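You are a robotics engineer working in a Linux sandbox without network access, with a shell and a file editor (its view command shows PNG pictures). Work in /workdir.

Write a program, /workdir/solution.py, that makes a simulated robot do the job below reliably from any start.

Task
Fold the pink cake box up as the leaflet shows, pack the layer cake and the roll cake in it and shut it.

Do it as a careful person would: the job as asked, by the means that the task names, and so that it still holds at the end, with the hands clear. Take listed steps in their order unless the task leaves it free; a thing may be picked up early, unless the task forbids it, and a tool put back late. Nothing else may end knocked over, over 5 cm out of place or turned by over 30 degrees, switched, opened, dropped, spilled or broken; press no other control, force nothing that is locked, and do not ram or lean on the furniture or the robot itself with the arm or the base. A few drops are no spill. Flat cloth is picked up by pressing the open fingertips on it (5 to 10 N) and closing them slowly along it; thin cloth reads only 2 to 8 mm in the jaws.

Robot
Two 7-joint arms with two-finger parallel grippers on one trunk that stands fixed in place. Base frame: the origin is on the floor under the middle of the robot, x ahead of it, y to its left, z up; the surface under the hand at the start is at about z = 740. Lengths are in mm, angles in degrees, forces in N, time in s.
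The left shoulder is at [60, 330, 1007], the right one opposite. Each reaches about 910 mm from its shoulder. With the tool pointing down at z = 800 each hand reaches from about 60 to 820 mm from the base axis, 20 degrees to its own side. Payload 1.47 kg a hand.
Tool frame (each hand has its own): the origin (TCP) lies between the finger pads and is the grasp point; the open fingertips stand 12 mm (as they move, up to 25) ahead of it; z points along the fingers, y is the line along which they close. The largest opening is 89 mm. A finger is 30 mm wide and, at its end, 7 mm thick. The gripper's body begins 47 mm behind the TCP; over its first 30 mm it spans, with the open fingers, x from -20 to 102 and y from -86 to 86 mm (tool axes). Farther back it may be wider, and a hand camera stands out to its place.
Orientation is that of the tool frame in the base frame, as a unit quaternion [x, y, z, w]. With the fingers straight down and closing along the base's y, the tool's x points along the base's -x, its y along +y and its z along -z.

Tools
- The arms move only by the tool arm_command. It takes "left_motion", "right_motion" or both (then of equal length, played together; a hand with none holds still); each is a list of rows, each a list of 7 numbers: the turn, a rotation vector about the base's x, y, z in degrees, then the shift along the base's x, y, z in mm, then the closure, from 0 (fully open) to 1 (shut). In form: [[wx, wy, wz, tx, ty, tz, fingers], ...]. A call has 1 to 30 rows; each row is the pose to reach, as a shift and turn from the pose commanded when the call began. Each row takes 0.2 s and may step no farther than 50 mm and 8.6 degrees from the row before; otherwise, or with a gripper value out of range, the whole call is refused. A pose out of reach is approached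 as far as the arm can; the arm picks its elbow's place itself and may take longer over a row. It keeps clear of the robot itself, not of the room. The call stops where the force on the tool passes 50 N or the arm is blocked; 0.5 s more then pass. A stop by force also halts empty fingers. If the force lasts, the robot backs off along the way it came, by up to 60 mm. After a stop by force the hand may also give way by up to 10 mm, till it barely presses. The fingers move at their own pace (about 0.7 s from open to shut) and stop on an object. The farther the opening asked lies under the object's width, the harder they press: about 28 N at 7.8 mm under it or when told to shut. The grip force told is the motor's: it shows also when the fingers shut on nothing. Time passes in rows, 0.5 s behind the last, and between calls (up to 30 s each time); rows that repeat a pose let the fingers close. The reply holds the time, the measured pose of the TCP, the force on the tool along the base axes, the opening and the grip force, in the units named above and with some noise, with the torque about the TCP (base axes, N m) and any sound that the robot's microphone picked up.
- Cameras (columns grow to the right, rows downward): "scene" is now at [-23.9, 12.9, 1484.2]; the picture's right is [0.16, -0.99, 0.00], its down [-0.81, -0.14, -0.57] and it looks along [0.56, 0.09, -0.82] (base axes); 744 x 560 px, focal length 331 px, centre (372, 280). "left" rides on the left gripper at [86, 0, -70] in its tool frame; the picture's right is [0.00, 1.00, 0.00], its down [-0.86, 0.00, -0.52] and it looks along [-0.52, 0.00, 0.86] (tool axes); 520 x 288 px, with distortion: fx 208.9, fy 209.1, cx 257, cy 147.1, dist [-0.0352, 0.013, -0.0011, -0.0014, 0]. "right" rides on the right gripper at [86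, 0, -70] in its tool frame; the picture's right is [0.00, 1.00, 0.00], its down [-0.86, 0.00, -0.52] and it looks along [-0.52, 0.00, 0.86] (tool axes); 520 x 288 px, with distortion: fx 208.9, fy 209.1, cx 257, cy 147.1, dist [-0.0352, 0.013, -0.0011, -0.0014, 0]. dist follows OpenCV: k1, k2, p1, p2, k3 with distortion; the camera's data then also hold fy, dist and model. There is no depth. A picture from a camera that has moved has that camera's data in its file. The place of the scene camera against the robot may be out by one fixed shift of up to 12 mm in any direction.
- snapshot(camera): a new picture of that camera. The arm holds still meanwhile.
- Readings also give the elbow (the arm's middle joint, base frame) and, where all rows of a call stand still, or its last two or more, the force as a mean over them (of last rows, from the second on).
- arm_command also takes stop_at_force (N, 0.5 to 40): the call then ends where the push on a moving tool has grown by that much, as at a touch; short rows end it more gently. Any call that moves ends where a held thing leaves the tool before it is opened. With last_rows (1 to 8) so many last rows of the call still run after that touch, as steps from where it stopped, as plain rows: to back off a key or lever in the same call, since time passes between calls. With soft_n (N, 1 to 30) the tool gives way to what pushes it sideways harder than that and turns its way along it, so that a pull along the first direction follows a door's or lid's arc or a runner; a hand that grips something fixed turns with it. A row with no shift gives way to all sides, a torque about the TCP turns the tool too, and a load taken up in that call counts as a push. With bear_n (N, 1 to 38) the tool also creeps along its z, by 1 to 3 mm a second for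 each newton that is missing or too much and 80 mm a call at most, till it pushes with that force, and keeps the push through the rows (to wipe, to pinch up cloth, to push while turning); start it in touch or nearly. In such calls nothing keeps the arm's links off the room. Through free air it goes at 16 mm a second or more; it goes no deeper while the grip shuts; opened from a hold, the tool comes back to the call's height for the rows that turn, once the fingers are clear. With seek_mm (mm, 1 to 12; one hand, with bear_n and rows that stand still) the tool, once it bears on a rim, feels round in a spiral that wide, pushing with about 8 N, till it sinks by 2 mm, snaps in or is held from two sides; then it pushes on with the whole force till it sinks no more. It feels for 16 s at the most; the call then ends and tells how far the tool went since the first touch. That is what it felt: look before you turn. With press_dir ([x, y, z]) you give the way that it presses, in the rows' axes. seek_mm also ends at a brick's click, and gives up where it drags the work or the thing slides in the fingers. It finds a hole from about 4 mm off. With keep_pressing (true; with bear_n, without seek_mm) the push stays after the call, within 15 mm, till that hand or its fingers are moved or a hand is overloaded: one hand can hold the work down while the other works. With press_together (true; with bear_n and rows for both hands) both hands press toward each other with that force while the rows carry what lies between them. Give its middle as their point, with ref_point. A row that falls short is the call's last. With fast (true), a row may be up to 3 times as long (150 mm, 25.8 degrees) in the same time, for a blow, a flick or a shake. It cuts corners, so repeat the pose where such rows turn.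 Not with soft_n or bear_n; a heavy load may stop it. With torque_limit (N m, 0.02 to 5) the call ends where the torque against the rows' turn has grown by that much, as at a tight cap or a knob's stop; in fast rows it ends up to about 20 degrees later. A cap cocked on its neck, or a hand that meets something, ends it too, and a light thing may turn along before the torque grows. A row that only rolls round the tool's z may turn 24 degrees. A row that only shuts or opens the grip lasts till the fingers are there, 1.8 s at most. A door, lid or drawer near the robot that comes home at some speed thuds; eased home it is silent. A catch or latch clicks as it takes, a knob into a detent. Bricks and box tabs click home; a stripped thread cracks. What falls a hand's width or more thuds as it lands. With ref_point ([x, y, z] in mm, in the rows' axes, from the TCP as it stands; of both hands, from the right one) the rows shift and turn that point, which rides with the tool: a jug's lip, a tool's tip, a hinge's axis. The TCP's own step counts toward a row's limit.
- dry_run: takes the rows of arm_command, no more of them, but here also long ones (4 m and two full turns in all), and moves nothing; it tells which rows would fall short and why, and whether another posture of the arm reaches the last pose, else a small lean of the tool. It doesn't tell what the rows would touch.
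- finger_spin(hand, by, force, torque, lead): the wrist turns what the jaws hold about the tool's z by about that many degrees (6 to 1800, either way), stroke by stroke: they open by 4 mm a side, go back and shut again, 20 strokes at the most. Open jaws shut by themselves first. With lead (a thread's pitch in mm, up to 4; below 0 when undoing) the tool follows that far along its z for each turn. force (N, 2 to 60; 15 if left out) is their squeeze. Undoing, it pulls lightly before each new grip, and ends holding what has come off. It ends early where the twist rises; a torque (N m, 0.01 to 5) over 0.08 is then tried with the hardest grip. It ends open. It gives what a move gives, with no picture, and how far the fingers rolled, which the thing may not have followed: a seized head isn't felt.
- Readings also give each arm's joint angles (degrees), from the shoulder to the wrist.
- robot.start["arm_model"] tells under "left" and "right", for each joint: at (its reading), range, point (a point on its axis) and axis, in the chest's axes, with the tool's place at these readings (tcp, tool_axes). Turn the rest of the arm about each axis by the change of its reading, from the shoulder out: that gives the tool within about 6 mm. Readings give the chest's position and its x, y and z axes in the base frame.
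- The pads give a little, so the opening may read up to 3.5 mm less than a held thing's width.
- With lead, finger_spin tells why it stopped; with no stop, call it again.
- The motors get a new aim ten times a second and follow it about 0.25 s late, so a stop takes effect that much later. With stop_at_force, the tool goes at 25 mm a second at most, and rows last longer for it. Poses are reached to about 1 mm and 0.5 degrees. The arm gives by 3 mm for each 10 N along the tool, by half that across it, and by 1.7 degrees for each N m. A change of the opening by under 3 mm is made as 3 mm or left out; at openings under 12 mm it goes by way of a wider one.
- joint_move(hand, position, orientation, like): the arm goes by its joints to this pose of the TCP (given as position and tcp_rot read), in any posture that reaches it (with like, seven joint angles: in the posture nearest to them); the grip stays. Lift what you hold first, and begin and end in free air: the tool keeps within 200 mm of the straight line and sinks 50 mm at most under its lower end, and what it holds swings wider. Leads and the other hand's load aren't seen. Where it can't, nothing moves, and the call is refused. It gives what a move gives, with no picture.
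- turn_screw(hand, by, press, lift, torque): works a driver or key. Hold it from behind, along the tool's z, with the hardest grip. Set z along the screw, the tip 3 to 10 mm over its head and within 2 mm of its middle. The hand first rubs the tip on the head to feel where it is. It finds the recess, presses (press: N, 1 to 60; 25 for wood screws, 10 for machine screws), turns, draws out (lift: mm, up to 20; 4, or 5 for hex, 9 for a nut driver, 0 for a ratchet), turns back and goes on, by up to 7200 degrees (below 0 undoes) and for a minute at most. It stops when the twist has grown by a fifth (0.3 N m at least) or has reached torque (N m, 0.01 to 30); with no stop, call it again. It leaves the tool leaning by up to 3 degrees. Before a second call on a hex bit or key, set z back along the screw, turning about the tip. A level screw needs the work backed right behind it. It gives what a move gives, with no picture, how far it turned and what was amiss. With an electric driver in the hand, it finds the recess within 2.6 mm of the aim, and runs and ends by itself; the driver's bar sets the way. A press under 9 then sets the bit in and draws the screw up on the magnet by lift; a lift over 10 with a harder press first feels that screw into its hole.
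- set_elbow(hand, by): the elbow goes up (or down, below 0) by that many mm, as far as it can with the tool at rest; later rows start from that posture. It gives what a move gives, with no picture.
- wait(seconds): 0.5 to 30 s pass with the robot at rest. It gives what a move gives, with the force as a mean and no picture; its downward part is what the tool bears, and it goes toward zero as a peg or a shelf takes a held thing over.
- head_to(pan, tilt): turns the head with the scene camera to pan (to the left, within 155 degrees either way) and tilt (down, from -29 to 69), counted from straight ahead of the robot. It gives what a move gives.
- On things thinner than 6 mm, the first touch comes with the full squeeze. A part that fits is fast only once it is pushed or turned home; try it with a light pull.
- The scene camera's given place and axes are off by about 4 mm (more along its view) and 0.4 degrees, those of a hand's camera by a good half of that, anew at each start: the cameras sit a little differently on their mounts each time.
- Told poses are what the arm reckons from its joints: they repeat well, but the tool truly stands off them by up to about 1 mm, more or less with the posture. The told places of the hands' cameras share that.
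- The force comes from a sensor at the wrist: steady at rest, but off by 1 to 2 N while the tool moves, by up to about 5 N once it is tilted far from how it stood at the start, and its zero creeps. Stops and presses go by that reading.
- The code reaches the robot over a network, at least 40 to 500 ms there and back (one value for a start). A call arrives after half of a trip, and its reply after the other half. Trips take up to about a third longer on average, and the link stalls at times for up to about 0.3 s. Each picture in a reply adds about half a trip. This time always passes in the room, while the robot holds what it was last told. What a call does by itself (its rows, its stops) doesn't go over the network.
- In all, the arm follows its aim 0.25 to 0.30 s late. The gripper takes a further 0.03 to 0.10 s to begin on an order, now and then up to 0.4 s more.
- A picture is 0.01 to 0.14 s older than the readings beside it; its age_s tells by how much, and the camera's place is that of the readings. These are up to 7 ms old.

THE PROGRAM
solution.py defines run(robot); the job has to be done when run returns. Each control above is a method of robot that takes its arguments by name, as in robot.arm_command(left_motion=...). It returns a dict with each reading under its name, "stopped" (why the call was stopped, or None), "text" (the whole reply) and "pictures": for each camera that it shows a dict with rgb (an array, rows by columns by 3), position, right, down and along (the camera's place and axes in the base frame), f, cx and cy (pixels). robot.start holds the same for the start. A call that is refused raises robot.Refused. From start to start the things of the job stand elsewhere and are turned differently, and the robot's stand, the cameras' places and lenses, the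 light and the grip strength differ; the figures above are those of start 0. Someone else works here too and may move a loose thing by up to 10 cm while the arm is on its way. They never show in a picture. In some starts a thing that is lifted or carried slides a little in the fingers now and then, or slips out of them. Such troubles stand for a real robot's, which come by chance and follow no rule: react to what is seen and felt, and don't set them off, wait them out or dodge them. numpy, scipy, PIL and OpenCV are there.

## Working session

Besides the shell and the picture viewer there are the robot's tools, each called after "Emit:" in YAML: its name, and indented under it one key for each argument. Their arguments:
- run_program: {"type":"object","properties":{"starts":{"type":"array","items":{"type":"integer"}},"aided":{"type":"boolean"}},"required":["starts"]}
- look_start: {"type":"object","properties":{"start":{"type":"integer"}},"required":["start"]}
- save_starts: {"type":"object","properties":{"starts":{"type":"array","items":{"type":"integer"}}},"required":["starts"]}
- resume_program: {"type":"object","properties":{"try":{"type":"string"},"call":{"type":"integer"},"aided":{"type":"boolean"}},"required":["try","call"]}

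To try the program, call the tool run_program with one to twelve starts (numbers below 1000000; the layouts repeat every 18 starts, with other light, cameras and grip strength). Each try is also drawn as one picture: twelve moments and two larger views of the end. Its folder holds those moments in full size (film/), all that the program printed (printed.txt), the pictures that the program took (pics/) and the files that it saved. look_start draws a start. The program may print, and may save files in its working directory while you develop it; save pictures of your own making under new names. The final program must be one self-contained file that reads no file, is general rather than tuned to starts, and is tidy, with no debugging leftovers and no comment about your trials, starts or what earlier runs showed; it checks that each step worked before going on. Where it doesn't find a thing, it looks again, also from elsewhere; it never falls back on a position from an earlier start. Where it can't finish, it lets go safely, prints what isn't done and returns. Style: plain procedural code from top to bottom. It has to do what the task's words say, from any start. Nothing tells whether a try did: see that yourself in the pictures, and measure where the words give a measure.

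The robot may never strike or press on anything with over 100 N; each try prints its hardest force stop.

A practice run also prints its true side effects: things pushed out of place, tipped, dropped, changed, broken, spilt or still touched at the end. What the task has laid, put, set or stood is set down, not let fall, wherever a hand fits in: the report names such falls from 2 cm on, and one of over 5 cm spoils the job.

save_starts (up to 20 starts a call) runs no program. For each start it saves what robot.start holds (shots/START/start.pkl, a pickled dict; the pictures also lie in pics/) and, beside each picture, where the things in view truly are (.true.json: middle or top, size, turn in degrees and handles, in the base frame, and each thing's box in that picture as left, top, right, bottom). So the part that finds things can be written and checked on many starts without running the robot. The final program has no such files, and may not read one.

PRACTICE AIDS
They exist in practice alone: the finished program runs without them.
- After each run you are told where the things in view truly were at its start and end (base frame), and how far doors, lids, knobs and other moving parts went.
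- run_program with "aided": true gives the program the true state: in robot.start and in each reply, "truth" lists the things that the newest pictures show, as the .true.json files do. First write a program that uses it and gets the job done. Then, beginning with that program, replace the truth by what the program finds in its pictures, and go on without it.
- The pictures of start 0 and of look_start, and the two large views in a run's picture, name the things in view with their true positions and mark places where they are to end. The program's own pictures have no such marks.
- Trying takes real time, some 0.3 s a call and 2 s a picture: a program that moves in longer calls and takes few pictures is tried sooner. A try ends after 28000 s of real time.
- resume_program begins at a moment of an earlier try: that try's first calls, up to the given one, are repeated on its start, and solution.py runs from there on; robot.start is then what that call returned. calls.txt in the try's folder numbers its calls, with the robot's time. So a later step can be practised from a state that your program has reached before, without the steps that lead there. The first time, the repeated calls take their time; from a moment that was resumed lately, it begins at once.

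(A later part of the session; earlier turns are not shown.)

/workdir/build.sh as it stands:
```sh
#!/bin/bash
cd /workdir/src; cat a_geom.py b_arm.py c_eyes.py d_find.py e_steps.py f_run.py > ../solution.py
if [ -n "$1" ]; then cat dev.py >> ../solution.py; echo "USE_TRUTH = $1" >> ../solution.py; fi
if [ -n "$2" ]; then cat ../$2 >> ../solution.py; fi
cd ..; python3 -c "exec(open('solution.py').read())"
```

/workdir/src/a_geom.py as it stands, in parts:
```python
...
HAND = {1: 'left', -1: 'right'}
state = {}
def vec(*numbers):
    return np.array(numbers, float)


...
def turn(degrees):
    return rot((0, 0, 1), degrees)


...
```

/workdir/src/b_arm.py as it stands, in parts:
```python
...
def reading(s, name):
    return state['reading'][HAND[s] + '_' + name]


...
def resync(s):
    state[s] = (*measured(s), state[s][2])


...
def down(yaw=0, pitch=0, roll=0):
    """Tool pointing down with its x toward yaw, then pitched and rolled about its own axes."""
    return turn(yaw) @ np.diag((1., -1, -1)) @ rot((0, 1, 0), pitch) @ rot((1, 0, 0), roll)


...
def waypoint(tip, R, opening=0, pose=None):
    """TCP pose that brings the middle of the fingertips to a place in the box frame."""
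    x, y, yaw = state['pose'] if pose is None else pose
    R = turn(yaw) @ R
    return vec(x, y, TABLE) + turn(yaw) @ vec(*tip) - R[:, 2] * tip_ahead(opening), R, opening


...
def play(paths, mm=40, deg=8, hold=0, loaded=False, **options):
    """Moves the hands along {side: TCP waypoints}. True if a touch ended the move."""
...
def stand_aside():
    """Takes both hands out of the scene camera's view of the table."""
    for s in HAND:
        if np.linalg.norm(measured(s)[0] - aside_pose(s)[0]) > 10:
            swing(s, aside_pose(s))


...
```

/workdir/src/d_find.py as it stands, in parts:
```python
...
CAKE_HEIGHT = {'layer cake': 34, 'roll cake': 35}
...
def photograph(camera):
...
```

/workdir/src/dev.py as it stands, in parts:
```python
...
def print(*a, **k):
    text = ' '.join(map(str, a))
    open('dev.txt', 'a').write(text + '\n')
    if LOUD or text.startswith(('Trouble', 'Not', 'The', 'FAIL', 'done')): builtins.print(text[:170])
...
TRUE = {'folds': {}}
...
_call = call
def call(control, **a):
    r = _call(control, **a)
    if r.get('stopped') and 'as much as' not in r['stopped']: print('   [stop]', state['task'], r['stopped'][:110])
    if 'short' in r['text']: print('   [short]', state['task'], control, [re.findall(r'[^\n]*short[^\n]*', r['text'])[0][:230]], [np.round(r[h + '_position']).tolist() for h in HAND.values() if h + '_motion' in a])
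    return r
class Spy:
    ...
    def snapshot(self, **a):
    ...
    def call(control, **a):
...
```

```bash
cd /workdir && tail -32 runs/073_start4/solution.py; cat runs/073_start4/printed.txt | sed -n 18,60p; echo; tail -22 runs/072_start4/solution.py;  for n in 19 5 8; do cat runs/072_start$n/printed.txt; done; cat runs/068_start4/printed.txt | grep -v stop; cat runs/069_start4/printed.txt | tail -30
```

```text
    try:
        fold_box(); pack_and_shut(); print('done')
    except Enough: pass
    except RuntimeError as e: print('FAILED', state['task'], e); retreat()
def cake_truth(name):
    t = state['reading'].get('truth') or []; t = t.get('things', t) if isinstance(t, dict) else t
    return next((x for x in t if x['name'] == name), None)
def pack_and_shut():
  builtins.print('shut force', [reading(s, 'gripper_force') for s in HAND], [reading(s, 'gripper_width') for s in HAND])
  stand_aside()
  for s, name, depth, w in ((1, 'layer cake', 17, 35), (-1, 'roll cake', 22, 35)):
    photograph('scene'); T = TRUE[name].copy(); T0 = T.copy()
    def goal(above, off=0, yaw_off=0):
        yaw = s * ((s * T[3] + 135) % 180 - 135)
        return waypoint(vec(*T[:2], 12 + CAKE_HEIGHT[name] + above) + turn(yaw) @ vec(0, off, 0), down(yaw + yaw_off), 40, (0, 0, 0))[:2]
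    def raw(o, rows=((0, 0, 0),)):
        r = _call('arm_command', **{HAND[s] + '_motion': [[0, 0, rz, dx, 0, z, 1 - o / 89] for rz, dx, z in rows]})
        return '%.1f/%.1f%s' % (reading(s, 'gripper_force'), reading(s, 'gripper_width') - o, 'S' * bool(r['stopped']))
    play({s: [(*goal(60), 64)]}, hold=2); photograph(HAND[s])
    builtins.print('air', *[(raw(46), raw(35))[1] for i in range(8)]); resync(s)
    play({s: [(*goal(60), 64)]}, hold=2); play({s: [(*goal(-depth), 64)]}, mm=25)
    for i in range(16):
        c = cake_truth(name); T = vec(*c['centre'][:2], 0, c['yaw'])
        back = (T0[:2] - T[:2]) @ turn(s * ((s * T[3] + 135) % 180 - 135))[:2, 1]
        g = goal(-depth, np.clip(back, -1.5, 1.5))
        play({s: [(*g, 56)]}, hold=2); z0 = reading(s, 'force')[2]
        raw(46); rise = 1.5 * (i % 2)
        out = [raw(w, ((0, 0, rise),)), raw(w), raw(w)]; F = reading(s, 'gripper_force')
        builtins.print('%.1f' % w, 'up' if rise else '--', *out, 'z%.1f' % (reading(s, 'force')[2] - z0)); resync(s)
        if F < 2.2: w -= (3.3 - F) / 0.5
        raw(56); resync(s)
    play({s: [(*goal(60), 56)]})
23.4 up 5.4/1.8 5.2/1.8 6.2/1.8 z0.6
air 0.0/0.4 0.0/0.4 0.0/0.4 0.1/0.4 0.0/0.4 0.1/0.4 0.1/0.4 0.1/0.4
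35.0 -- 4.5/0.4 4.6/0.4 4.7/0.4 z0.4
35.0 up 4.6/0.7 4.5/0.4 4.6/0.4 z0.0
35.0 -- 3.9/1.7S 2.2/0.4 2.5/0.4 z0.7
35.0 up 3.5/-0.3 2.3/-0.3 3.4/-0.3 z-0.1
35.0 -- 2.9/0.7 1.8/0.7 2.7/0.7 z0.9
35.0 up 2.3/0.4 2.7/0.7 2.6/0.7 z0.0
35.0 -- 1.1/0.7S 1.6/0.7 1.7/0.7 z0.0
31.8 up 3.8/0.8 3.2/0.8 3.6/0.8 z-0.1
31.8 -- 3.4/1.5 3.2/1.5 3.3/1.5 z1.0
31.8 up 7.1/0.8 4.6/0.8S 3.6/0.8 z0.2
31.8 -- 3.2/0.8 2.2/0.8 3.4/0.8 z1.0
31.8 up 2.9/0.8 2.9/0.8 2.8/0.8 z0.0
31.8 -- 3.1/0.8 3.1/0.8 2.3/0.8 z0.8
31.8 up 2.7/0.8 2.7/0.8 2.7/0.8 z0.0
31.8 -- 3.2/0.8 3.0/0.8 2.6/0.8 z0.8
31.8 up 2.7/0.8 2.3/0.8 2.6/0.8 z0.0
done

  for s, name, depth, w in ((1, 'layer cake', 17, 35), (-1, 'roll cake', 22, 36.5)):
    photograph('scene'); T = TRUE[name].copy(); T0 = T.copy()
    def goal(above, off=0, yaw_off=0):
        yaw = s * ((s * T[3] + 135) % 180 - 135)
        return waypoint(vec(*T[:2], 12 + CAKE_HEIGHT[name] + above) + turn(yaw) @ vec(0, off, 0), down(yaw + yaw_off), 40, (0, 0, 0))[:2]
    play({s: [(*goal(60), 64)]}, hold=2); photograph(HAND[s]); play({s: [(*goal(-depth), 64)]}, mm=25)
    def raw(o, rows=((0, 0, 0),)):
        r = _call('arm_command', **{HAND[s] + '_motion': [[0, 0, rz, dx, 0, z, 1 - o / 89] for rz, dx, z in rows]})
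        return 'S' * bool(r['stopped'])
    out = []
    for i in range(24):
        c = cake_truth(name); T = vec(*c['centre'][:2], 0, c['yaw'])
        back = (T0[:2] - T[:2]) @ turn(s * ((s * T[3] + 135) % 180 - 135))[:2, 1]
        g = goal(-depth, np.clip(back, -1.5, 1.5) + np.random.uniform(-1.5, 1.5), np.random.uniform(-1, 1))
        play({s: [(*g, 56)]}, hold=2)
        raw(46); a = raw(w); a += raw(w); F = reading(s, 'gripper_force')
        b = raw(w, ((0, 0, 4), (0, 0, 8), (4, -15, 8), (0, 0, 8), (-4, 15, 8), (0, 0, 8), (0, 0, 8)))
        c = cake_truth(name); up = measured(s)[0][2] - g[0][2]; slip = round(up - (c['centre'][2] - 769))
        out.append('%.1f%s%s' % (F, a, b.lower()) + (':%d' % slip if slip > 1 else '')); resync(s)
        play({s: [(measured(s)[0] - (0, 0, max(0, up - slip)), measured(s)[1], w)]}, mm=10, hold=1); raw(56); resync(s)
    builtins.print(w, name, ' '.join(out))
    play({s: [(*goal(60), 56)]})
35 layer cake 3.3 3.4 3.4 3.2 3.4 3.9:2 3.1 3.6:2 4.3 3.2 3.6 4.3 3.5:2 3.8 3.1 4.2 2.8 3.2 4.0 2.9 3.7 4.0 3.7 3.1
36.5 roll cake 2.6 2.4 2.2 2.3 2.1 2.7 2.4 1.9 2.6 2.3 2.6 2.5 2.6 1.9 2.0 2.6 2.1 2.7 1.8 3.1 2.6 2.1 2.0 2.2
The box is folded, packed and shut.
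35 layer cake 3.3 3.2 3.2 3.1 2.9 4.7 3.7 3.8 3.6 3.6 3.2 4.0 3.1 3.7:2 4.8 3.8 3.2 3.3:2 4.3 3.4 4.3 4.2 3.3 3.4
36.5 roll cake 2.5:3 2.8 2.8 2.2s:3 2.6 2.3 1.9 2.8 2.7 2.2 2.5 2.3s:2 1.8 2.7 2.1 2.5 2.8 2.3 2.7 2.4 2.6 2.4 2.0 1.3
The box is folded, packed and shut.
35 layer cake 3.7 3.4 3.2 3.8 4.0 2.9 3.9 2.6 3.6 3.6 4.2 3.6:2 3.2:3 3.2 3.7 4.4 3.7 4.2 3.3 4.1 3.1 3.2 4.2 3.0
36.5 roll cake 2.4 2.6 3.0 2.5 2.5 2.6 2.0 2.7 2.6 2.6 2.5 2.9 2.6 2.2 2.3 2.6 2.0 2.6 2.6 2.0:4 2.3 2.7 2.5s:2 2.4
The box is folded, packed and shut.
39 1 F 1.8 1.1 1.1 1.4 1.6 w 38.1..39.4
39 -1 F 1.5 1.3 1.5 1.5 1.7 w 38.1..39.1
38 1 F 1.4 2.3 2.2 1.8 1.5 1.8 0.9 0.8 1.2 1.3 1.4 1.8 1.4 0.6 1.2 1.8 0.8 0.5 0.8 0.7 w 36.4..38.4
38 -1 F 1.4 1.7 1.6 0.9 0.9 1.5 1.2 0.6 1.1 1.1 1.3 1.3 1.6 0.1 1.8 1.5 2.0 1.5 1.1 1.4 w 37.1..38.4
37 1 F 1.4 2.2 1.5 2.9 1.0 1.8 1.9 1.0 1.9 1.1 1.4 1.1 2.2 1.0 0.9 0.6 0.8 1.4 0.2 0.4 w 36.0..37.1
37 -1 F 1.9 2.6 1.9 2.3 1.1 1.9 1.4 1.7 1.9 2.6 2.0 2.0 1.9 1.5 1.8 1.1 1.4 2.1 1.5 2.1 w 36.0..37.1
36 1 F 1.4 1.1 1.5 2.3 1.5 1.1 1.0 0.9 1.9 2.1 3.0 1.7 1.8 1.6 1.7 2.7 1.9 1.5 1.5 1.5 w 35.4..36.4
36 -1 F 1.2 1.1 2.4 1.5 2.2 1.6 0.4 1.6 1.1 1.4 1.2 2.0 1.5 1.3 2.3 1.4 1.3 1.2 1.6 1.8 w 35.4..36.7
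35 1 F 1.8 2.1 2.3 2.3 2.4 2.2 1.7 2.8 1.6 1.6 3.1 2.6 2.2 2.2 2.9 3.0 1.5 1.8 2.7 0.5 w 34.3..36.0
35 -1 F 2.0 2.6 2.0 2.1 1.2 1.4 1.9 1.9 1.9 2.8 1.3 2.0 1.7 1.8 2.5 1.4 0.9 1.6 1.8 1.7 w 34.3..35.7
34 1 F 1.8 2.1 1.5 1.2 0.7 1.1 1.4 1.9 1.7 1.9 1.7 2.2 0.9 2.0 1.6 2.1 2.2 2.2 0.2 2.2 w 33.3..34.3
34 -1 F 1.4 2.0 3.1 2.6 1.7 1.8 1.4 2.0 3.0 2.7 2.7 2.1 1.7 2.1 0.9 0.9 2.3 2.0 1.9 1.4 w 33.3..34.7
done
38 2.3/37.7 2.1/37.7 | 2.7/37.7 1.3/37.7 | 1.9/37.7 1.5/37.7 | 2.0/37.7 1.8/37.7
37 2.5/37.7 6.6/38.1 STOP | 2.2/37.7 0.8/37.1 STOP | 2.6/37.7 1.3/37.1 | 2.5/37.7 1.4/37.1
37 3.4/36.7 0.5/37.7 | 2.8/36.7 1.1/37.7 | 3.0/36.7 1.2/37.7 | 3.0/36.7 1.2/37.7
37 2.0/37.7 2.0/36.4 | 1.9/37.7 1.8/36.4 | 2.4/37.7 2.0/36.4 | 2.2/37.7 1.8/36.4
{'name': 'layer cake', 'centre': [671.0, 388.0, 769.0], 'size': [140.0, 42.0, 34.0], 'yaw': -150.0, 'tilt': 0, 'foot_top_z': [752.0, 786.0]}
time_s: 645.2
left_position: [670.8, 387.6, 794.0]
left_tcp_rot: [0.966, 0.257, -0.004, 0.0]
left_force: [0.1, 0.7, 2.3]
left_mean force: [0.07, 0.65, 2.13]
left_moment: [-0.12, -0.01, 0.01]
left_gripper_width: 37.7
left_gripper_force: 2.2
left_joint angles: [-10.3, 39.6, 6.1, 90.3, -4.9, 50.9, 27.3]
left_elbow: [284.1, 365.0, 1200.0]
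right_position: [710.8, -297.7, 788.9]
right_tcp_rot: [0.976, 0.218, -0.001, -0.001]
right_force: [-0.4, 0.1, 0.4]
right_mean force: [-0.36, 0.17, 0.39]
right_moment: [-0.01, -0.09, -0.02]
right_gripper_width: 36.4
right_gripper_force: 1.8
right_joint angles: [-3.3, 47.6, 8.7, 77.5, -7.8, 55.6, -18.2]
right_elbow: [311.0, -336.8, 1166.0]
left joints allow a turn about the tool's z of: [230.0, -180.0]
right joints allow a turn about the tool's z of: [220.0, -170.0]
chest position: [0.1, 0.0, 1007.2]
chest axes: [[1.0, 0.0, 0.0], [0.0, 1.0, 0.0], [0.0, 0.0, 1.0]]
head pan, tilt: [0.0, 56.9]
done
```

```bash
cd /workdir && cat > xg0.py <<'E'
def cake_truth(name):
    t = state['reading'].get('truth') or []; t = t.get('things', t) if isinstance(t, dict) else t
    return next((x for x in t if x['name'] == name), None)
def lay_out(): call('head_to', pan=0, tilt=57); stand_aside()
def fold_box(): pass
def raw(s, rows, **k):
    r = _call('arm_command', **{HAND[s] + '_motion': [[0, 0, 0, 0, 0, z, 1 - o / 89] for o, z in rows]}, **k)
    return 'S' * bool(r['stopped'])
def at_cake(s, name, depth):
    photograph('scene'); T = TRUE[name].copy()
    def goal(above, along=0):
        yaw = s * ((s * T[3] + 135) % 180 - 135)
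        return waypoint(vec(*T[:2], 12 + CAKE_HEIGHT[name] + above) + turn(yaw) @ vec(along, 0, 0), down(yaw), 40, (0, 0, 0))[:2]
    play({s: [(*goal(60), 64)]}, hold=2); photograph(HAND[s]); play({s: [(*goal(-depth), 64)]}, mm=25)
    return goal
def wf(s): return '%.1f/%.1f' % (reading(s, 'gripper_width'), reading(s, 'gripper_force'))
E
cat xg0.py > xg.py; cat >> xg.py <<'E'
def pack_and_shut():
  for s, name, depth, w in ((1, 'layer cake', 25, 35.3), (-1, 'roll cake', 22, 35.3)):
    goal = at_cake(s, name, depth)
    for i in range(8):
        play({s: [(*goal(-depth), 47)]}, hold=3); t0 = state['reading']['time_s']
        out = raw(s, [(w, 0.6)]); out += '%.2f %s' % (state['reading']['time_s'] - t0, wf(s))
        for k in range(5):
            state['reading'] = state['robot'].robot.snapshot(camera=HAND[s]); out += ' %s' % wf(s)
        print(name[0], out, '%.2f' % (state['reading']['time_s'] - t0)); resync(s)
    play({s: [(*goal(-depth), 56)]}, hold=3); play({s: [(*goal(60), 56)]})
E
./build.sh False xg.py
```

```text
(no output)
```

Emit:
run_program:
  starts: [4,6,11]
  aided: true

```text
start 4: the program crashed; ended at 19 s after 10 calls; force stops 0; side effects: layer cake is still touched; picture: runs/084_start4/film.png
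truly, at the start (base frame, mm): pink cake box middle [562.0, -28.0, 741.0], turned -108.0 degrees; layer cake middle [671.0, 388.0, 769.0], turned -150.0 degrees; pink cake box inside top [566.0, -29.0, 742.0], turned -108.0 degrees; roll cake middle [711.0, -298.0, 769.0], turned -155.0 degrees; pink cake box left front ear middle [513.0, 116.0, 741.0], turned to -0.0 degrees (shut 90.0, open 0.0); pink cake box front wall middle [474.0, 1.0, 741.0], turned to 0.0 degrees (shut 90.0, open 0.0); pink cake box left outer wall middle [601.0, 91.0, 741.0], turned to 0.0 degrees (shut 90.0, open 0.0); pink cake box left wall top middle [610.0, 121.0, 741.0], turned to 0.0 degrees (shut 90.0, open 0.0); pink cake box left inner wall middle [620.0, 150.0, 741.0], turned to 0.0 degrees (shut 90.0, open 0.0); pink cake box right front ear middle [438.0, -115.0, 741.0], turned to -0.0 degrees (shut 90.0, open 0.0); pink cake box left back ear middle [686.0, 60.0, 741.0], turned to 0.0 degrees (shut 90.0, open 0.0); pink cake box back wall middle [650.0, -57.0, 741.0], turned to -0.0 degrees (shut 90.0, open 0.0); pink cake box right outer wall middle [523.0, -147.0, 741.0], turned to 0.0 degrees (shut 90.0, open 0.0); pink cake box right wall top middle [513.0, -176.0, 741.0], turned to 0.0 degrees (shut 90.0, open 0.0); black work board middle [671.0, 388.0, 746.0], turned -150.0 degrees
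truly, at the end (base frame, mm): pink cake box middle [562.0, -28.0, 741.0], turned -108.0 degrees; layer cake middle [671.0, 388.0, 769.0], turned -150.0 degrees; pink cake box inside top [566.0, -29.0, 742.0], turned -108.0 degrees; roll cake middle [711.0, -298.0, 769.0], turned -155.0 degrees; black work board middle [671.0, 388.0, 746.0], turned -150.0 degrees; pink cake box left inner wall middle [620.0, 150.0, 741.0], turned to 0.0 degrees (shut 90.0, open 0.0); pink cake box left wall top middle [610.0, 121.0, 741.0], turned to 0.0 degrees (shut 90.0, open 0.0); pink cake box left outer wall middle [601.0, 91.0, 741.0], turned to 0.0 degrees (shut 90.0, open 0.0); pink cake box left front ear middle [513.0, 116.0, 741.0], turned to -0.0 degrees (shut 90.0, open 0.0); pink cake box left back ear middle [686.0, 60.0, 741.0], turned to 0.0 degrees (shut 90.0, open 0.0); pink cake box left lid wing middle [773.0, 18.0, 741.0], turned to 0.0 degrees (shut 90.0, open 0.0); pink cake box right inner wall middle [504.0, -206.0, 741.0], turned to 0.0 degrees (shut 90.0, open 0.0); pink cake box right wall top middle [513.0, -176.0, 741.0], turned to 0.0 degrees (shut 90.0, open 0.0); green work board middle [715.0, 265.0, 381.0], turned -90.0 degrees; pink cake box right front ear middle [438.0, -115.0, 741.0], turned to -0.0 degrees (shut 90.0, open 0.0); pink cake box front wall middle [474.0, 1.0, 741.0], turned to 0.0 degrees (shut 90.0, open 0.0)
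truly, parts that move: pink cake box left front ear turns from 90 (shut) to 0 (open) degrees: -0 at the start, -0 to -0 on the way, -0 at the end; pink cake box front wall turns from 90 (shut) to 0 (open) degrees: 0 at the start, 0 to 0 on the way, 0 at the end; pink cake box left outer wall turns from 90 (shut) to 0 (open) degrees: 0 at the start, 0 to 0 on the way, 0 at the end; pink cake box left wall top turns from 90 (shut) to 0 (open) degrees: 0 at the start, 0 to 0 on the way, 0 at the end; pink cake box left inner wall turns from 90 (shut) to 0 (open) degrees: 0 at the start, 0 to 0 on the way, 0 at the end; pink cake box right front ear turns from 90 (shut) to 0 (open) degrees: -0 at the start, -0 to -0 on the way, -0 at the end; pink cake box left back ear turns from 90 (shut) to 0 (open) degrees: 0 at the start, 0 to 0 on the way, 0 at the end; pink cake box back wall turns from 90 (shut) to 0 (open) degrees: -0 at the start, -0 to -0 on the way, -0 at the end
Traceback (most recent call last):
  File "solution.py", line 1168, in run
    def run(robot): _run(Spy(robot))
                    ~~~~^^^^^^^^^^^^
  File "solution.py", line 1124, in run
    pack_and_shut()
    ~~~~~~~~~~~~~^^
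  File "solution.py", line 1256, in pack_and_shut
    state['reading'] = state['robot'].robot.snapshot(camera=HAND[s]); out += ' %s' % wf(s)
                                                                                     ~~^^^
  File "solution.py", line 1248, in wf
    def wf(s): return '%.1f/%.1f' % (reading(s, 'gripper_width'), reading(s, 'gripper_force'))
                                     ~~~~~~~^^^^^^^^^^^^^^^^^^^^
  File "solution.py", line 107, in reading
    return state['reading'][HAND[s] + '_' + name]
           ~~~~~~~~~~~~~~~~^^^^^^^^^^^^^^^^^^^^^^
KeyError: 'left_gripper_width'

start 6: the program crashed; ended at 18 s after 10 calls; force stops 0; side effects: layer cake is still touched; picture: runs/084_start6/film.png
truly, at the start (base frame, mm): pink cake box middle [547.0, 90.0, 741.0], turned -106.0 degrees; layer cake middle [638.0, 435.0, 769.0], turned -50.0 degrees; pink cake box inside top [550.0, 88.0, 742.0], turned -106.0 degrees; roll cake middle [618.0, -220.0, 769.0], turned -93.0 degrees; pink cake box right inner wall middle [495.0, -90.0, 741.0], turned to 0.0 degrees (shut 90.0, open 0.0); pink cake box right wall top middle [503.0, -61.0, 741.0], turned to 0.0 degrees (shut 90.0, open 0.0); pink cake box left front ear middle [493.0, 232.0, 741.0], turned to -0.0 degrees (shut 90.0, open 0.0); pink cake box right outer wall middle [512.0, -31.0, 741.0], turned to 0.0 degrees (shut 90.0, open 0.0); pink cake box right front ear middle [425.0, -2.0, 741.0], turned to -0.0 degrees (shut 90.0, open 0.0); pink cake box left inner wall middle [598.0, 269.0, 741.0], turned to 0.0 degrees (shut 90.0, open 0.0); pink cake box left wall top middle [590.0, 240.0, 741.0], turned to 0.0 degrees (shut 90.0, open 0.0); pink cake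 box left outer wall middle [581.0, 210.0, 741.0], turned to 0.0 degrees (shut 90.0, open 0.0); red work board middle [618.0, -220.0, 746.0], turned -93.0 degrees; pink cake box right back ear middle [600.0, -53.0, 741.0], turned to 0.0 degrees (shut 90.0, open 0.0); black work board middle [638.0, 435.0, 746.0], turned -50.0 degrees; pink cake box front wall middle [458.0, 115.0, 741.0], turned to 0.0 degrees (shut 90.0, open 0.0)
truly, at the end (base frame, mm): pink cake box middle [547.0, 90.0, 741.0], turned -106.0 degrees; layer cake middle [637.0, 435.0, 769.0], turned -50.0 degrees; pink cake box inside top [550.0, 88.0, 742.0], turned -106.0 degrees; roll cake middle [618.0, -220.0, 769.0], turned -93.0 degrees; black work board middle [638.0, 435.0, 746.0], turned -50.0 degrees; pink cake box left inner wall middle [598.0, 269.0, 741.0], turned to 0.0 degrees (shut 90.0, open 0.0); pink cake box left wall top middle [590.0, 240.0, 741.0], turned to 0.0 degrees (shut 90.0, open 0.0); pink cake box left outer wall middle [581.0, 210.0, 741.0], turned to 0.0 degrees (shut 90.0, open 0.0); pink cake box left front ear middle [493.0, 232.0, 741.0], turned to -0.0 degrees (shut 90.0, open 0.0); pink cake box left back ear middle [668.0, 181.0, 741.0], turned to 0.0 degrees (shut 90.0, open 0.0); pink cake box left lid wing middle [756.0, 143.0, 741.0], turned to 0.0 degrees (shut 90.0, open 0.0); pink cake box front wall middle [458.0, 115.0, 741.0], turned to 0.0 degrees (shut 90.0, open 0.0); pink cake box back wall middle [635.0, 64.0, 741.0], turned to -0.0 degrees (shut 90.0, open 0.0); pink cake box lid middle [723.0, 39.0, 741.0], turned to 0.0 degrees (shut 90.0, open 0.0); green work board middle [665.0, 365.0, 381.0], turned -90.0 degrees; cake box leaflet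 middle [954.0, 114.0, 873.0], turned -86.0 degrees
truly, parts that move: pink cake box right inner wall turns from 90 (shut) to 0 (open) degrees: 0 at the start, 0 to 0 on the way, 0 at the end; pink cake box right wall top turns from 90 (shut) to 0 (open) degrees: 0 at the start, 0 to 0 on the way, 0 at the end; pink cake box left front ear turns from 90 (shut) to 0 (open) degrees: -0 at the start, -0 to -0 on the way, -0 at the end; pink cake box right outer wall turns from 90 (shut) to 0 (open) degrees: 0 at the start, 0 to 0 on the way, 0 at the end; pink cake box right front ear turns from 90 (shut) to 0 (open) degrees: -0 at the start, -0 to -0 on the way, -0 at the end; pink cake box left inner wall turns from 90 (shut) to 0 (open) degrees: 0 at the start, 0 to 0 on the way, 0 at the end; pink cake box left wall top turns from 90 (shut) to 0 (open) degrees: 0 at the start, 0 to 0 on the way, 0 at the end; pink cake box left outer wall turns from 90 (shut) to 0 (open) degrees: 0 at the start, 0 to 0 on the way, 0 at the end
Traceback (most recent call last):
  File "solution.py", line 1168, in run
    def run(robot): _run(Spy(robot))
                    ~~~~^^^^^^^^^^^^
  File "solution.py", line 1124, in run
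    pack_and_shut()
    ~~~~~~~~~~~~~^^
  File "solution.py", line 1256, in pack_and_shut
    state['reading'] = state['robot'].robot.snapshot(camera=HAND[s]); out += ' %s' % wf(s)
                                                                                     ~~^^^
  File "solution.py", line 1248, in wf
    def wf(s): return '%.1f/%.1f' % (reading(s, 'gripper_width'), reading(s, 'gripper_force'))
                                     ~~~~~~~^^^^^^^^^^^^^^^^^^^^
  File "solution.py", line 107, in reading
    return state['reading'][HAND[s] + '_' + name]
           ~~~~~~~~~~~~~~~~^^^^^^^^^^^^^^^^^^^^^^
KeyError: 'left_gripper_width'

start 11: the program crashed; ended at 15 s after 10 calls; force stops 0; side effects: layer cake is still touched; picture: runs/084_start11/film.png
truly, at the start (base frame, mm): pink cake box middle [448.0, -61.0, 741.0], turned -58.0 degrees; layer cake middle [550.0, 293.0, 769.0], turned 99.0 degrees; pink cake box inside top [451.0, -59.0, 742.0], turned -58.0 degrees; roll cake middle [561.0, -373.0, 769.0], turned 14.0 degrees; pink cake box left back ear middle [461.0, 91.0, 741.0], turned to 0.0 degrees (shut 90.0, open 0.0); pink cake box left lid wing middle [548.0, 131.0, 741.0], turned to 0.0 degrees (shut 90.0, open 0.0); pink cake box left outer wall middle [382.0, 45.0, 741.0], turned to 0.0 degrees (shut 90.0, open 0.0); pink cake box right front ear middle [435.0, -212.0, 741.0], turned to -0.0 degrees (shut 90.0, open 0.0); pink cake box left wall top middle [365.0, 72.0, 741.0], turned to 0.0 degrees (shut 90.0, open 0.0); pink cake box back wall middle [526.0, -12.0, 741.0], turned to -0.0 degrees (shut 90.0, open 0.0); pink cake box left inner wall middle [349.0, 98.0, 741.0], turned to 0.0 degrees (shut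 90.0, open 0.0); pink cake box lid middle [604.0, 37.0, 741.0], turned to 0.0 degrees (shut 90.0, open 0.0); pink cake box right inner wall middle [547.0, -219.0, 741.0], turned to 0.0 degrees (shut 90.0, open 0.0); pink cake box right wall top middle [530.0, -193.0, 741.0], turned to 0.0 degrees (shut 90.0, open 0.0); pink cake box right outer wall middle [514.0, -167.0, 741.0], turned to 0.0 degrees (shut 90.0, open 0.0); red work board middle [561.0, -373.0, 746.0], turned 14.0 degrees
truly, at the end (base frame, mm): pink cake box middle [448.0, -61.0, 741.0], turned -58.0 degrees; layer cake middle [550.0, 293.0, 769.0], turned 99.0 degrees; pink cake box inside top [451.0, -59.0, 742.0], turned -58.0 degrees; roll cake middle [561.0, -373.0, 769.0], turned 14.0 degrees; black work board middle [550.0, 293.0, 746.0], turned 99.0 degrees; pink cake box left lid wing middle [548.0, 131.0, 741.0], turned to 0.0 degrees (shut 90.0, open 0.0); pink cake box left back ear middle [461.0, 91.0, 741.0], turned to 0.0 degrees (shut 90.0, open 0.0); pink cake box tuck flap middle [679.0, 83.0, 741.0], turned to -0.0 degrees (shut 90.0, open 0.0); pink cake box lid middle [604.0, 37.0, 741.0], turned to 0.0 degrees (shut 90.0, open 0.0); pink cake box left inner wall middle [349.0, 98.0, 741.0], turned to 0.0 degrees (shut 90.0, open 0.0); pink cake box left wall top middle [365.0, 72.0, 741.0], turned to 0.0 degrees (shut 90.0, open 0.0); pink cake box left outer wall middle [382.0, 45.0, 741.0], turned to 0.0 degrees (shut 90.0, open 0.0); pink cake box back wall middle [526.0, -12.0, 741.0], turned to -0.0 degrees (shut 90.0, open 0.0); red work board middle [561.0, -373.0, 746.0], turned 14.0 degrees; pink cake box right front ear middle [435.0, -212.0, 741.0], turned to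 -0.0 degrees (shut 90.0, open 0.0); pink cake box right lid wing middle [664.0, -55.0, 741.0], turned to 0.0 degrees (shut 90.0, open 0.0)
truly, parts that move: pink cake box left back ear turns from 90 (shut) to 0 (open) degrees: 0 at the start, 0 to 0 on the way, 0 at the end; pink cake box left lid wing turns from 90 (shut) to 0 (open) degrees: 0 at the start, 0 to 0 on the way, 0 at the end; pink cake box left outer wall turns from 90 (shut) to 0 (open) degrees: 0 at the start, 0 to 0 on the way, 0 at the end; pink cake box right front ear turns from 90 (shut) to 0 (open) degrees: -0 at the start, -0 to -0 on the way, -0 at the end; pink cake box left wall top turns from 90 (shut) to 0 (open) degrees: 0 at the start, 0 to 0 on the way, 0 at the end; pink cake box back wall turns from 90 (shut) to 0 (open) degrees: -0 at the start, -0 to -0 on the way, -0 at the end; pink cake box left inner wall turns from 90 (shut) to 0 (open) degrees: 0 at the start, 0 to 0 on the way, 0 at the end; pink cake box lid turns from 90 (shut) to 0 (open) degrees: 0 at the start, 0 to 0 on the way, 0 at the end
Traceback (most recent call last):
  File "solution.py", line 1168, in run
    def run(robot): _run(Spy(robot))
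                    ~~~~^^^^^^^^^^^^
  File "solution.py", line 1124, in run
    pack_and_shut()
    ~~~~~~~~~~~~~^^
  File "solution.py", line 1256, in pack_and_shut
    state['reading'] = state['robot'].robot.snapshot(camera=HAND[s]); out += ' %s' % wf(s)
                                                                                     ~~^^^
  File "solution.py", line 1248, in wf
    def wf(s): return '%.1f/%.1f' % (reading(s, 'gripper_width'), reading(s, 'gripper_force'))
                                     ~~~~~~~^^^^^^^^^^^^^^^^^^^^
  File "solution.py", line 107, in reading
    return state['reading'][HAND[s] + '_' + name]
           ~~~~~~~~~~~~~~~~^^^^^^^^^^^^^^^^^^^^^^
KeyError: 'left_gripper_width'
```

```bash
cd /workdir && for n in 4 6 11; do echo == $n; cat runs/084_start$n/dev.txt; done
```

```text
== 4
== 6
== 11cat: runs/084_start4/dev.txt: No such file or directory
cat: runs/084_start6/dev.txt: No such file or directory
cat: runs/084_start11/dev.txt: No such file or directory
```

```bash
cd /workdir && cat xg0.py > xg.py; cat >> xg.py <<'E'
def pack_and_shut():
  for s, name, depth, w in ((1, 'layer cake', 25, 36.5), (-1, 'roll cake', 22, 35.3)):
    goal = at_cake(s, name, depth)
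    for o, n in ((89, 1), (83, 1), (77, 1), (71, 1), (65, 1), (59, 1), (53, 1), (47, 1), (65, 2), (59, 2), (53, 2), (47, 2), (59, 3), (47, 3)):
        out = '%s o%d n%d' % (name[0], o, n)
        for k in range(3):
            play({s: [(*goal(-depth), o)]}, hold=4)
            out += ' | ' + raw(s, [(w, 0.6 * (i + 1)) for i in range(n)]) + wf(s)
            call('wait', seconds=1); out += ' ' + wf(s); resync(s)
        print(out)
    play({s: [(*goal(-depth), 56)]}, hold=3); play({s: [(*goal(60), 56)]})
E
./build.sh False xg.py
```

```text
(no output)
```

Emit:
run_program:
  starts: [4,7]
  aided: true

```text
start 4: the program ran to its end; ended at 482 s after 267 calls; force stops 0; side effects: layer cake broken; roll cake broken; picture: runs/085_start4/film.png
truly, at the start (base frame, mm): pink cake box middle [562.0, -28.0, 741.0], turned -108.0 degrees; layer cake middle [671.0, 388.0, 769.0], turned -150.0 degrees; pink cake box inside top [566.0, -29.0, 742.0], turned -108.0 degrees; roll cake middle [711.0, -298.0, 769.0], turned -155.0 degrees; pink cake box left front ear middle [513.0, 116.0, 741.0], turned to -0.0 degrees (shut 90.0, open 0.0); pink cake box front wall middle [474.0, 1.0, 741.0], turned to 0.0 degrees (shut 90.0, open 0.0); pink cake box left outer wall middle [601.0, 91.0, 741.0], turned to 0.0 degrees (shut 90.0, open 0.0); pink cake box left wall top middle [610.0, 121.0, 741.0], turned to 0.0 degrees (shut 90.0, open 0.0); pink cake box left inner wall middle [620.0, 150.0, 741.0], turned to 0.0 degrees (shut 90.0, open 0.0); pink cake box right front ear middle [438.0, -115.0, 741.0], turned to -0.0 degrees (shut 90.0, open 0.0); pink cake box left back ear middle [686.0, 60.0, 741.0], turned to 0.0 degrees (shut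 90.0, open 0.0); pink cake box back wall middle [650.0, -57.0, 741.0], turned to -0.0 degrees (shut 90.0, open 0.0); pink cake box right outer wall middle [523.0, -147.0, 741.0], turned to 0.0 degrees (shut 90.0, open 0.0); pink cake box right wall top middle [513.0, -176.0, 741.0], turned to 0.0 degrees (shut 90.0, open 0.0); black work board middle [671.0, 388.0, 746.0], turned -150.0 degrees
truly, at the end (base frame, mm): pink cake box middle [562.0, -28.0, 741.0], turned -108.0 degrees; layer cake middle [669.0, 388.0, 769.0], turned -150.0 degrees; pink cake box inside top [566.0, -29.0, 742.0], turned -108.0 degrees; roll cake middle [712.0, -298.0, 769.0], turned -155.0 degrees; black work board middle [672.0, 388.0, 746.0], turned -150.0 degrees; red work board middle [711.0, -297.0, 746.0], turned -155.0 degrees; pink cake box right lid wing middle [705.0, -190.0, 741.0], turned to 0.0 degrees (shut 90.0, open 0.0); pink cake box right back ear middle [611.0, -172.0, 741.0], turned to 0.0 degrees (shut 90.0, open 0.0); pink cake box lid middle [737.0, -85.0, 741.0], turned to 0.0 degrees (shut 90.0, open 0.0); pink cake box tuck flap middle [820.0, -112.0, 741.0], turned to -0.0 degrees (shut 90.0, open 0.0); pink cake box right inner wall middle [504.0, -206.0, 741.0], turned to 0.0 degrees (shut 90.0, open 0.0); pink cake box right wall top middle [513.0, -176.0, 741.0], turned to 0.0 degrees (shut 90.0, open 0.0); pink cake box right outer wall middle [523.0, -147.0, 741.0], turned to 0.0 degrees (shut 90.0, open 0.0); pink cake box left inner wall middle [620.0, 150.0, 741.0], turned to 0.0 degrees (shut 90.0, open 0.0); pink cake box back wall middle [650.0, -57.0, 741.0], turned to -0.0 degrees (shut 90.0, open 0.0); pink cake box left wall top middle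 [610.0, 121.0, 741.0], turned to 0.0 degrees (shut 90.0, open 0.0)
truly, parts that move: pink cake box left front ear turns from 90 (shut) to 0 (open) degrees: -0 at the start, -0 to -0 on the way, -0 at the end; pink cake box front wall turns from 90 (shut) to 0 (open) degrees: 0 at the start, 0 to 0 on the way, 0 at the end; pink cake box left outer wall turns from 90 (shut) to 0 (open) degrees: 0 at the start, 0 to 0 on the way, 0 at the end; pink cake box left wall top turns from 90 (shut) to 0 (open) degrees: 0 at the start, 0 to 0 on the way, 0 at the end; pink cake box left inner wall turns from 90 (shut) to 0 (open) degrees: 0 at the start, 0 to 0 on the way, 0 at the end; pink cake box right front ear turns from 90 (shut) to 0 (open) degrees: -0 at the start, -0 to -0 on the way, -0 at the end; pink cake box left back ear turns from 90 (shut) to 0 (open) degrees: 0 at the start, 0 to 0 on the way, 0 at the end; pink cake box back wall turns from 90 (shut) to 0 (open) degrees: -0 at the start, -0 to -0 on the way, -0 at the end
The box is folded, packed and shut.

start 7: the program ran to its end; ended at 410 s after 267 calls; force stops 0; side effects: roll cake broken; picture: runs/085_start7/film.png
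truly, at the start (base frame, mm): pink cake box middle [517.0, -22.0, 741.0], turned -125.0 degrees; layer cake middle [707.0, 318.0, 769.0], turned -7.0 degrees; pink cake box inside top [521.0, -24.0, 742.0], turned -125.0 degrees; roll cake middle [695.0, -264.0, 771.0], turned -152.0 degrees; bread plate middle [520.0, -1050.0, 795.0], turned 0.0 degrees; noodle dough middle [749.0, -1021.0, 799.0], turned 0.0 degrees; dough plate middle [750.0, -1020.0, 795.0], turned 0.0 degrees
truly, at the end (base frame, mm): pink cake box middle [517.0, -22.0, 741.0], turned -125.0 degrees; layer cake middle [708.0, 317.0, 769.0], turned -7.0 degrees; pink cake box inside top [521.0, -24.0, 742.0], turned -125.0 degrees; roll cake middle [693.0, -265.0, 771.0], turned -152.0 degrees; red work board middle [695.0, -264.0, 748.0], turned -152.0 degrees; black work board middle [708.0, 318.0, 746.0], turned -7.0 degrees; pink cake box right lid wing middle [608.0, -218.0, 741.0], turned to 0.0 degrees (shut 90.0, open 0.0); pink cake box tuck flap middle [741.0, -177.0, 741.0], turned to -0.1 degrees (shut 90.0, open 0.0); pink cake box lid middle [669.0, -127.0, 741.0], turned to -0.0 degrees (shut 90.0, open 0.0); pink cake box right back ear middle [523.0, -174.0, 741.0], turned to 0.0 degrees (shut 90.0, open 0.0); pink cake box left inner wall middle [624.0, 132.0, 741.0], turned to -0.0 degrees (shut 90.0, open 0.0); pink cake box back wall middle [594.0, -75.0, 741.0], turned to 0.0 degrees (shut 90.0, open 0.0); pink cake box left lid wing middle [733.0, -38.0, 741.0], turned to -0.0 degrees (shut 90.0, open 0.0); pink cake box left wall top middle [606.0, 107.0, 741.0], turned to -0.0 degrees (shut 90.0, open 0.0); pink cake box left outer wall middle [589.0, 81.0,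 741.0], turned to -0.0 degrees (shut 90.0, open 0.0); pink cake box left front ear middle [512.0, 130.0, 741.0], turned to -0.0 degrees (shut 90.0, open 0.0)
truly, parts that move: pink cake box right inner wall turns from 90 (shut) to 0 (open) degrees: -0 at the start, -0 to -0 on the way, -0 at the end; pink cake box right wall top turns from 90 (shut) to 0 (open) degrees: -0 at the start, -0 to -0 on the way, -0 at the end; pink cake box right back ear turns from 90 (shut) to 0 (open) degrees: 0 at the start, 0 to 0.1 on the way, 0 at the end; pink cake box right outer wall turns from 90 (shut) to 0 (open) degrees: 0.1 at the start, 0 to 0.1 on the way, 0.1 at the end; pink cake box left inner wall turns from 90 (shut) to 0 (open) degrees: -0 at the start, -0 to -0 on the way, -0 at the end; pink cake box left wall top turns from 90 (shut) to 0 (open) degrees: -0 at the start, -0 to -0 on the way, -0 at the end; pink cake box left outer wall turns from 90 (shut) to 0 (open) degrees: -0 at the start, -0.1 to -0 on the way, -0 at the end; pink cake box left front ear turns from 90 (shut) to 0 (open) degrees: -0 at the start, -0 to -0 on the way, -0 at the end
The box is folded, packed and shut.
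```

```bash
cd /workdir && for n in 4 7; do echo == $n; cat runs/085_start$n/dev.txt; done
```

```text
== 4
l o89 n1 | S37.1/0.9 36.7/0.5 | 36.7/0.9 36.7/0.5 | 36.4/1.2 36.4/1.0
l o83 n1 | 33.7/15.5 36.4/1.0 | 36.4/1.0 36.4/0.7 | 36.4/0.6 36.4/1.2
l o77 n1 | 36.4/0.6 36.4/0.3 | S36.4/0.4 36.4/0.1 | 36.7/0.4 36.7/0.9
l o71 n1 | 34.7/1.2 34.7/1.4 | 36.0/0.6 36.4/0.5 | 36.4/0.9 36.4/0.7
l o65 n1 | S36.4/0.1 36.7/0.2 | 35.4/2.2 34.7/1.8 | 36.4/0.7 36.4/0.6
l o59 n1 | 36.4/1.0 36.4/0.3 | 36.7/0.7 36.7/0.4 | 35.4/2.3 35.4/1.4
l o53 n1 | 36.4/0.3 36.4/0.2 | 36.7/1.0 36.4/0.8 | 35.4/1.4 34.7/1.4
l o47 n1 | 36.0/0.4 36.0/0.6 | 36.7/1.2 36.4/0.3 | 36.7/1.0 36.7/0.6
l o65 n2 | 34.7/1.3 34.7/1.1 | 36.0/0.9 36.4/0.9 | 36.4/1.2 36.4/0.5
l o59 n2 | 36.4/0.3 36.7/0.2 | 34.7/1.6 35.4/1.6 | 36.4/0.5 36.4/0.5
l o53 n2 | 36.4/1.1 36.4/0.5 | 36.7/0.3 36.7/1.3 | 34.7/1.3 34.7/1.5
l o47 n2 | 35.4/0.9 35.4/1.7 | 36.4/0.7 36.4/0.7 | 36.4/0.8 36.4/0.5
l o59 n3 | 35.4/1.2 35.4/1.8 | 36.4/1.4 36.4/0.4 | 36.7/0.9 36.4/0.5
l o47 n3 | S36.4/0.1 36.4/0.5 | 36.7/0.7 36.4/0.2 | 36.7/0.6 36.7/0.6
r o89 n1 | 36.0/3.0 36.4/3.2 | 36.0/3.2 36.0/3.6 | 36.4/3.3 36.4/3.4
r o83 n1 | 35.7/3.7 35.7/3.7 | S37.1/0.0 35.4/2.4 | 34.7/2.2 34.7/2.3
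r o77 n1 | 35.7/2.0 35.7/2.1 | 36.0/1.3 36.0/1.8 | 34.3/8.9 35.7/1.2
r o71 n1 | 34.7/2.0 34.7/1.6 | 34.3/2.0 34.7/1.7 | S36.0/2.1 35.7/1.1
r o65 n1 | 35.4/1.5 35.4/1.6 | 35.7/1.2 35.7/1.1 | 34.3/2.5 34.3/2.1
r o59 n1 | 35.4/2.0 34.7/1.2 | 35.7/1.2 35.7/1.8 | 34.7/2.8 34.3/1.9
r o53 n1 | 35.4/1.7 35.4/1.4 | 35.7/1.6 35.7/1.1 | 35.4/1.4 35.4/1.0
r o47 n1 | 35.7/1.8 35.7/1.5 | 34.7/1.7 34.7/1.9 | 35.4/1.6 35.4/0.7
r o65 n2 | 35.7/1.5 35.7/1.0 | 35.4/1.4 35.4/1.5 | 35.7/1.3 35.7/0.9
r o59 n2 | 35.4/1.7 35.4/1.4 | 35.7/1.0 35.7/0.9 | S35.7/1.1 35.4/1.2
r o53 n2 | S36.0/1.5 35.7/1.3 | 34.7/1.5 34.7/0.8 | 35.4/1.5 35.4/1.5
r o47 n2 | 35.7/0.9 35.7/1.2 | 34.3/1.6 34.3/1.7 | 35.4/0.8 35.4/1.3
r o59 n3 | 35.7/1.5 35.7/0.7 | 34.7/0.9 34.7/0.8 | 35.4/0.9 35.4/1.3
r o47 n3 | 35.7/1.3 35.7/1.2 | 34.7/1.8 34.7/1.4 | 34.7/1.8 34.7/1.6
The box is folded, packed and shut.
== 7
l o89 n1 | 36.5/3.3 36.5/3.1 | 36.5/3.7 36.5/3.4 | 36.5/2.9 36.5/2.7
l o83 n1 | 37.2/3.2 37.2/3.1 | 37.7/2.0 37.7/2.8 | 36.5/4.3 36.5/3.5
l o77 n1 | 37.2/2.8 37.7/3.2 | 37.7/3.0 37.7/3.3 | 37.7/2.6 37.7/3.0
l o71 n1 | 37.7/3.1 37.7/3.4 | S37.9/5.4 36.7/2.3 | 36.0/3.3 36.0/2.7
l o65 n1 | 36.7/3.0 36.7/2.3 | 36.5/2.5 36.5/2.9 | 37.2/2.5 37.2/2.2
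l o59 n1 | 37.2/2.6 37.2/3.0 | 37.2/2.3 37.2/2.1 | 36.7/2.4 37.2/2.9
l o53 n1 | 36.7/2.6 36.7/2.6 | 36.5/3.0 36.5/2.6 | 36.7/2.7 36.7/2.2
l o47 n1 | 36.7/2.5 36.7/2.1 | 36.7/2.7 36.7/2.5 | 36.7/2.7 36.7/2.1
l o65 n2 | 36.5/2.2 36.5/2.6 | 37.2/2.6 37.2/2.7 | 36.7/2.1 36.7/2.3
l o59 n2 | 36.7/2.8 36.7/2.3 | 36.5/3.5 36.5/2.3 | 37.2/1.8 37.2/2.1
l o53 n2 | 36.7/2.1 36.7/2.0 | 36.0/2.7 36.0/2.3 | 36.7/2.0 36.7/1.7
l o47 n2 | 36.0/2.8 36.0/3.2 | 36.7/2.5 37.2/3.2 | 36.7/2.7 36.7/1.9
l o59 n3 | 36.0/2.7 36.0/2.8 | 36.7/1.9 36.7/2.3 | 36.5/2.3 36.5/1.8
l o47 n3 | 37.2/1.6 37.2/1.6 | 36.7/1.9 36.7/2.0 | 36.5/2.1 36.5/2.5
r o89 n1 | 36.0/3.2 36.5/3.1 | 36.5/2.8 36.5/2.6 | 36.0/3.3 36.5/2.9
r o83 n1 | S36.7/4.9 35.5/2.0 | 36.0/1.1 36.0/2.4 | 36.0/2.0 36.0/2.1
r o77 n1 | 35.5/1.4 35.5/2.2 | 35.5/1.9 35.5/2.0 | 35.3/2.3 35.3/2.3
r o71 n1 | 36.0/2.4 36.0/1.7 | 35.5/2.2 35.5/1.7 | S36.7/5.1 35.3/2.5
r o65 n1 | 35.5/1.7 35.5/2.0 | S36.0/0.6 35.5/1.5 | 34.8/2.1 34.8/2.0
r o59 n1 | 34.3/10.8 35.5/0.4 | 34.3/2.7 34.1/1.7 | 35.3/0.6 35.3/1.0
r o53 n1 | 35.5/1.7 35.5/0.7 | 34.3/2.3 34.1/1.4 | 35.3/1.2 35.3/0.4
r o47 n1 | 35.5/0.5 35.5/1.3 | 34.3/1.8 34.3/1.5 | 35.5/0.9 35.5/1.2
r o65 n2 | S35.5/0.5 35.5/0.8 | S35.5/0.8 35.5/0.3 | 35.5/0.4 35.5/0.1
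r o59 n2 | S35.5/0.7 35.5/0.3 | 34.1/1.7 34.1/1.4 | S35.5/0.6 35.5/1.1
r o53 n2 | S36.0/2.7 35.3/0.5 | 35.5/0.5 35.5/0.8 | 33.6/1.9 33.6/2.0
r o47 n2 | S35.5/0.0 36.0/0.3 | 35.3/0.6 35.3/0.4 | 35.3/0.3 35.3/0.9
r o59 n3 | 35.5/0.7 35.5/0.4 | 33.6/1.2 33.6/0.8 | 34.1/1.1 34.1/0.9
r o47 n3 | 35.3/0.4 35.3/0.3 | 35.3/0.3 35.3/0.7 | 35.5/0.2 35.5/0.2
The box is folded, packed and shut.
```

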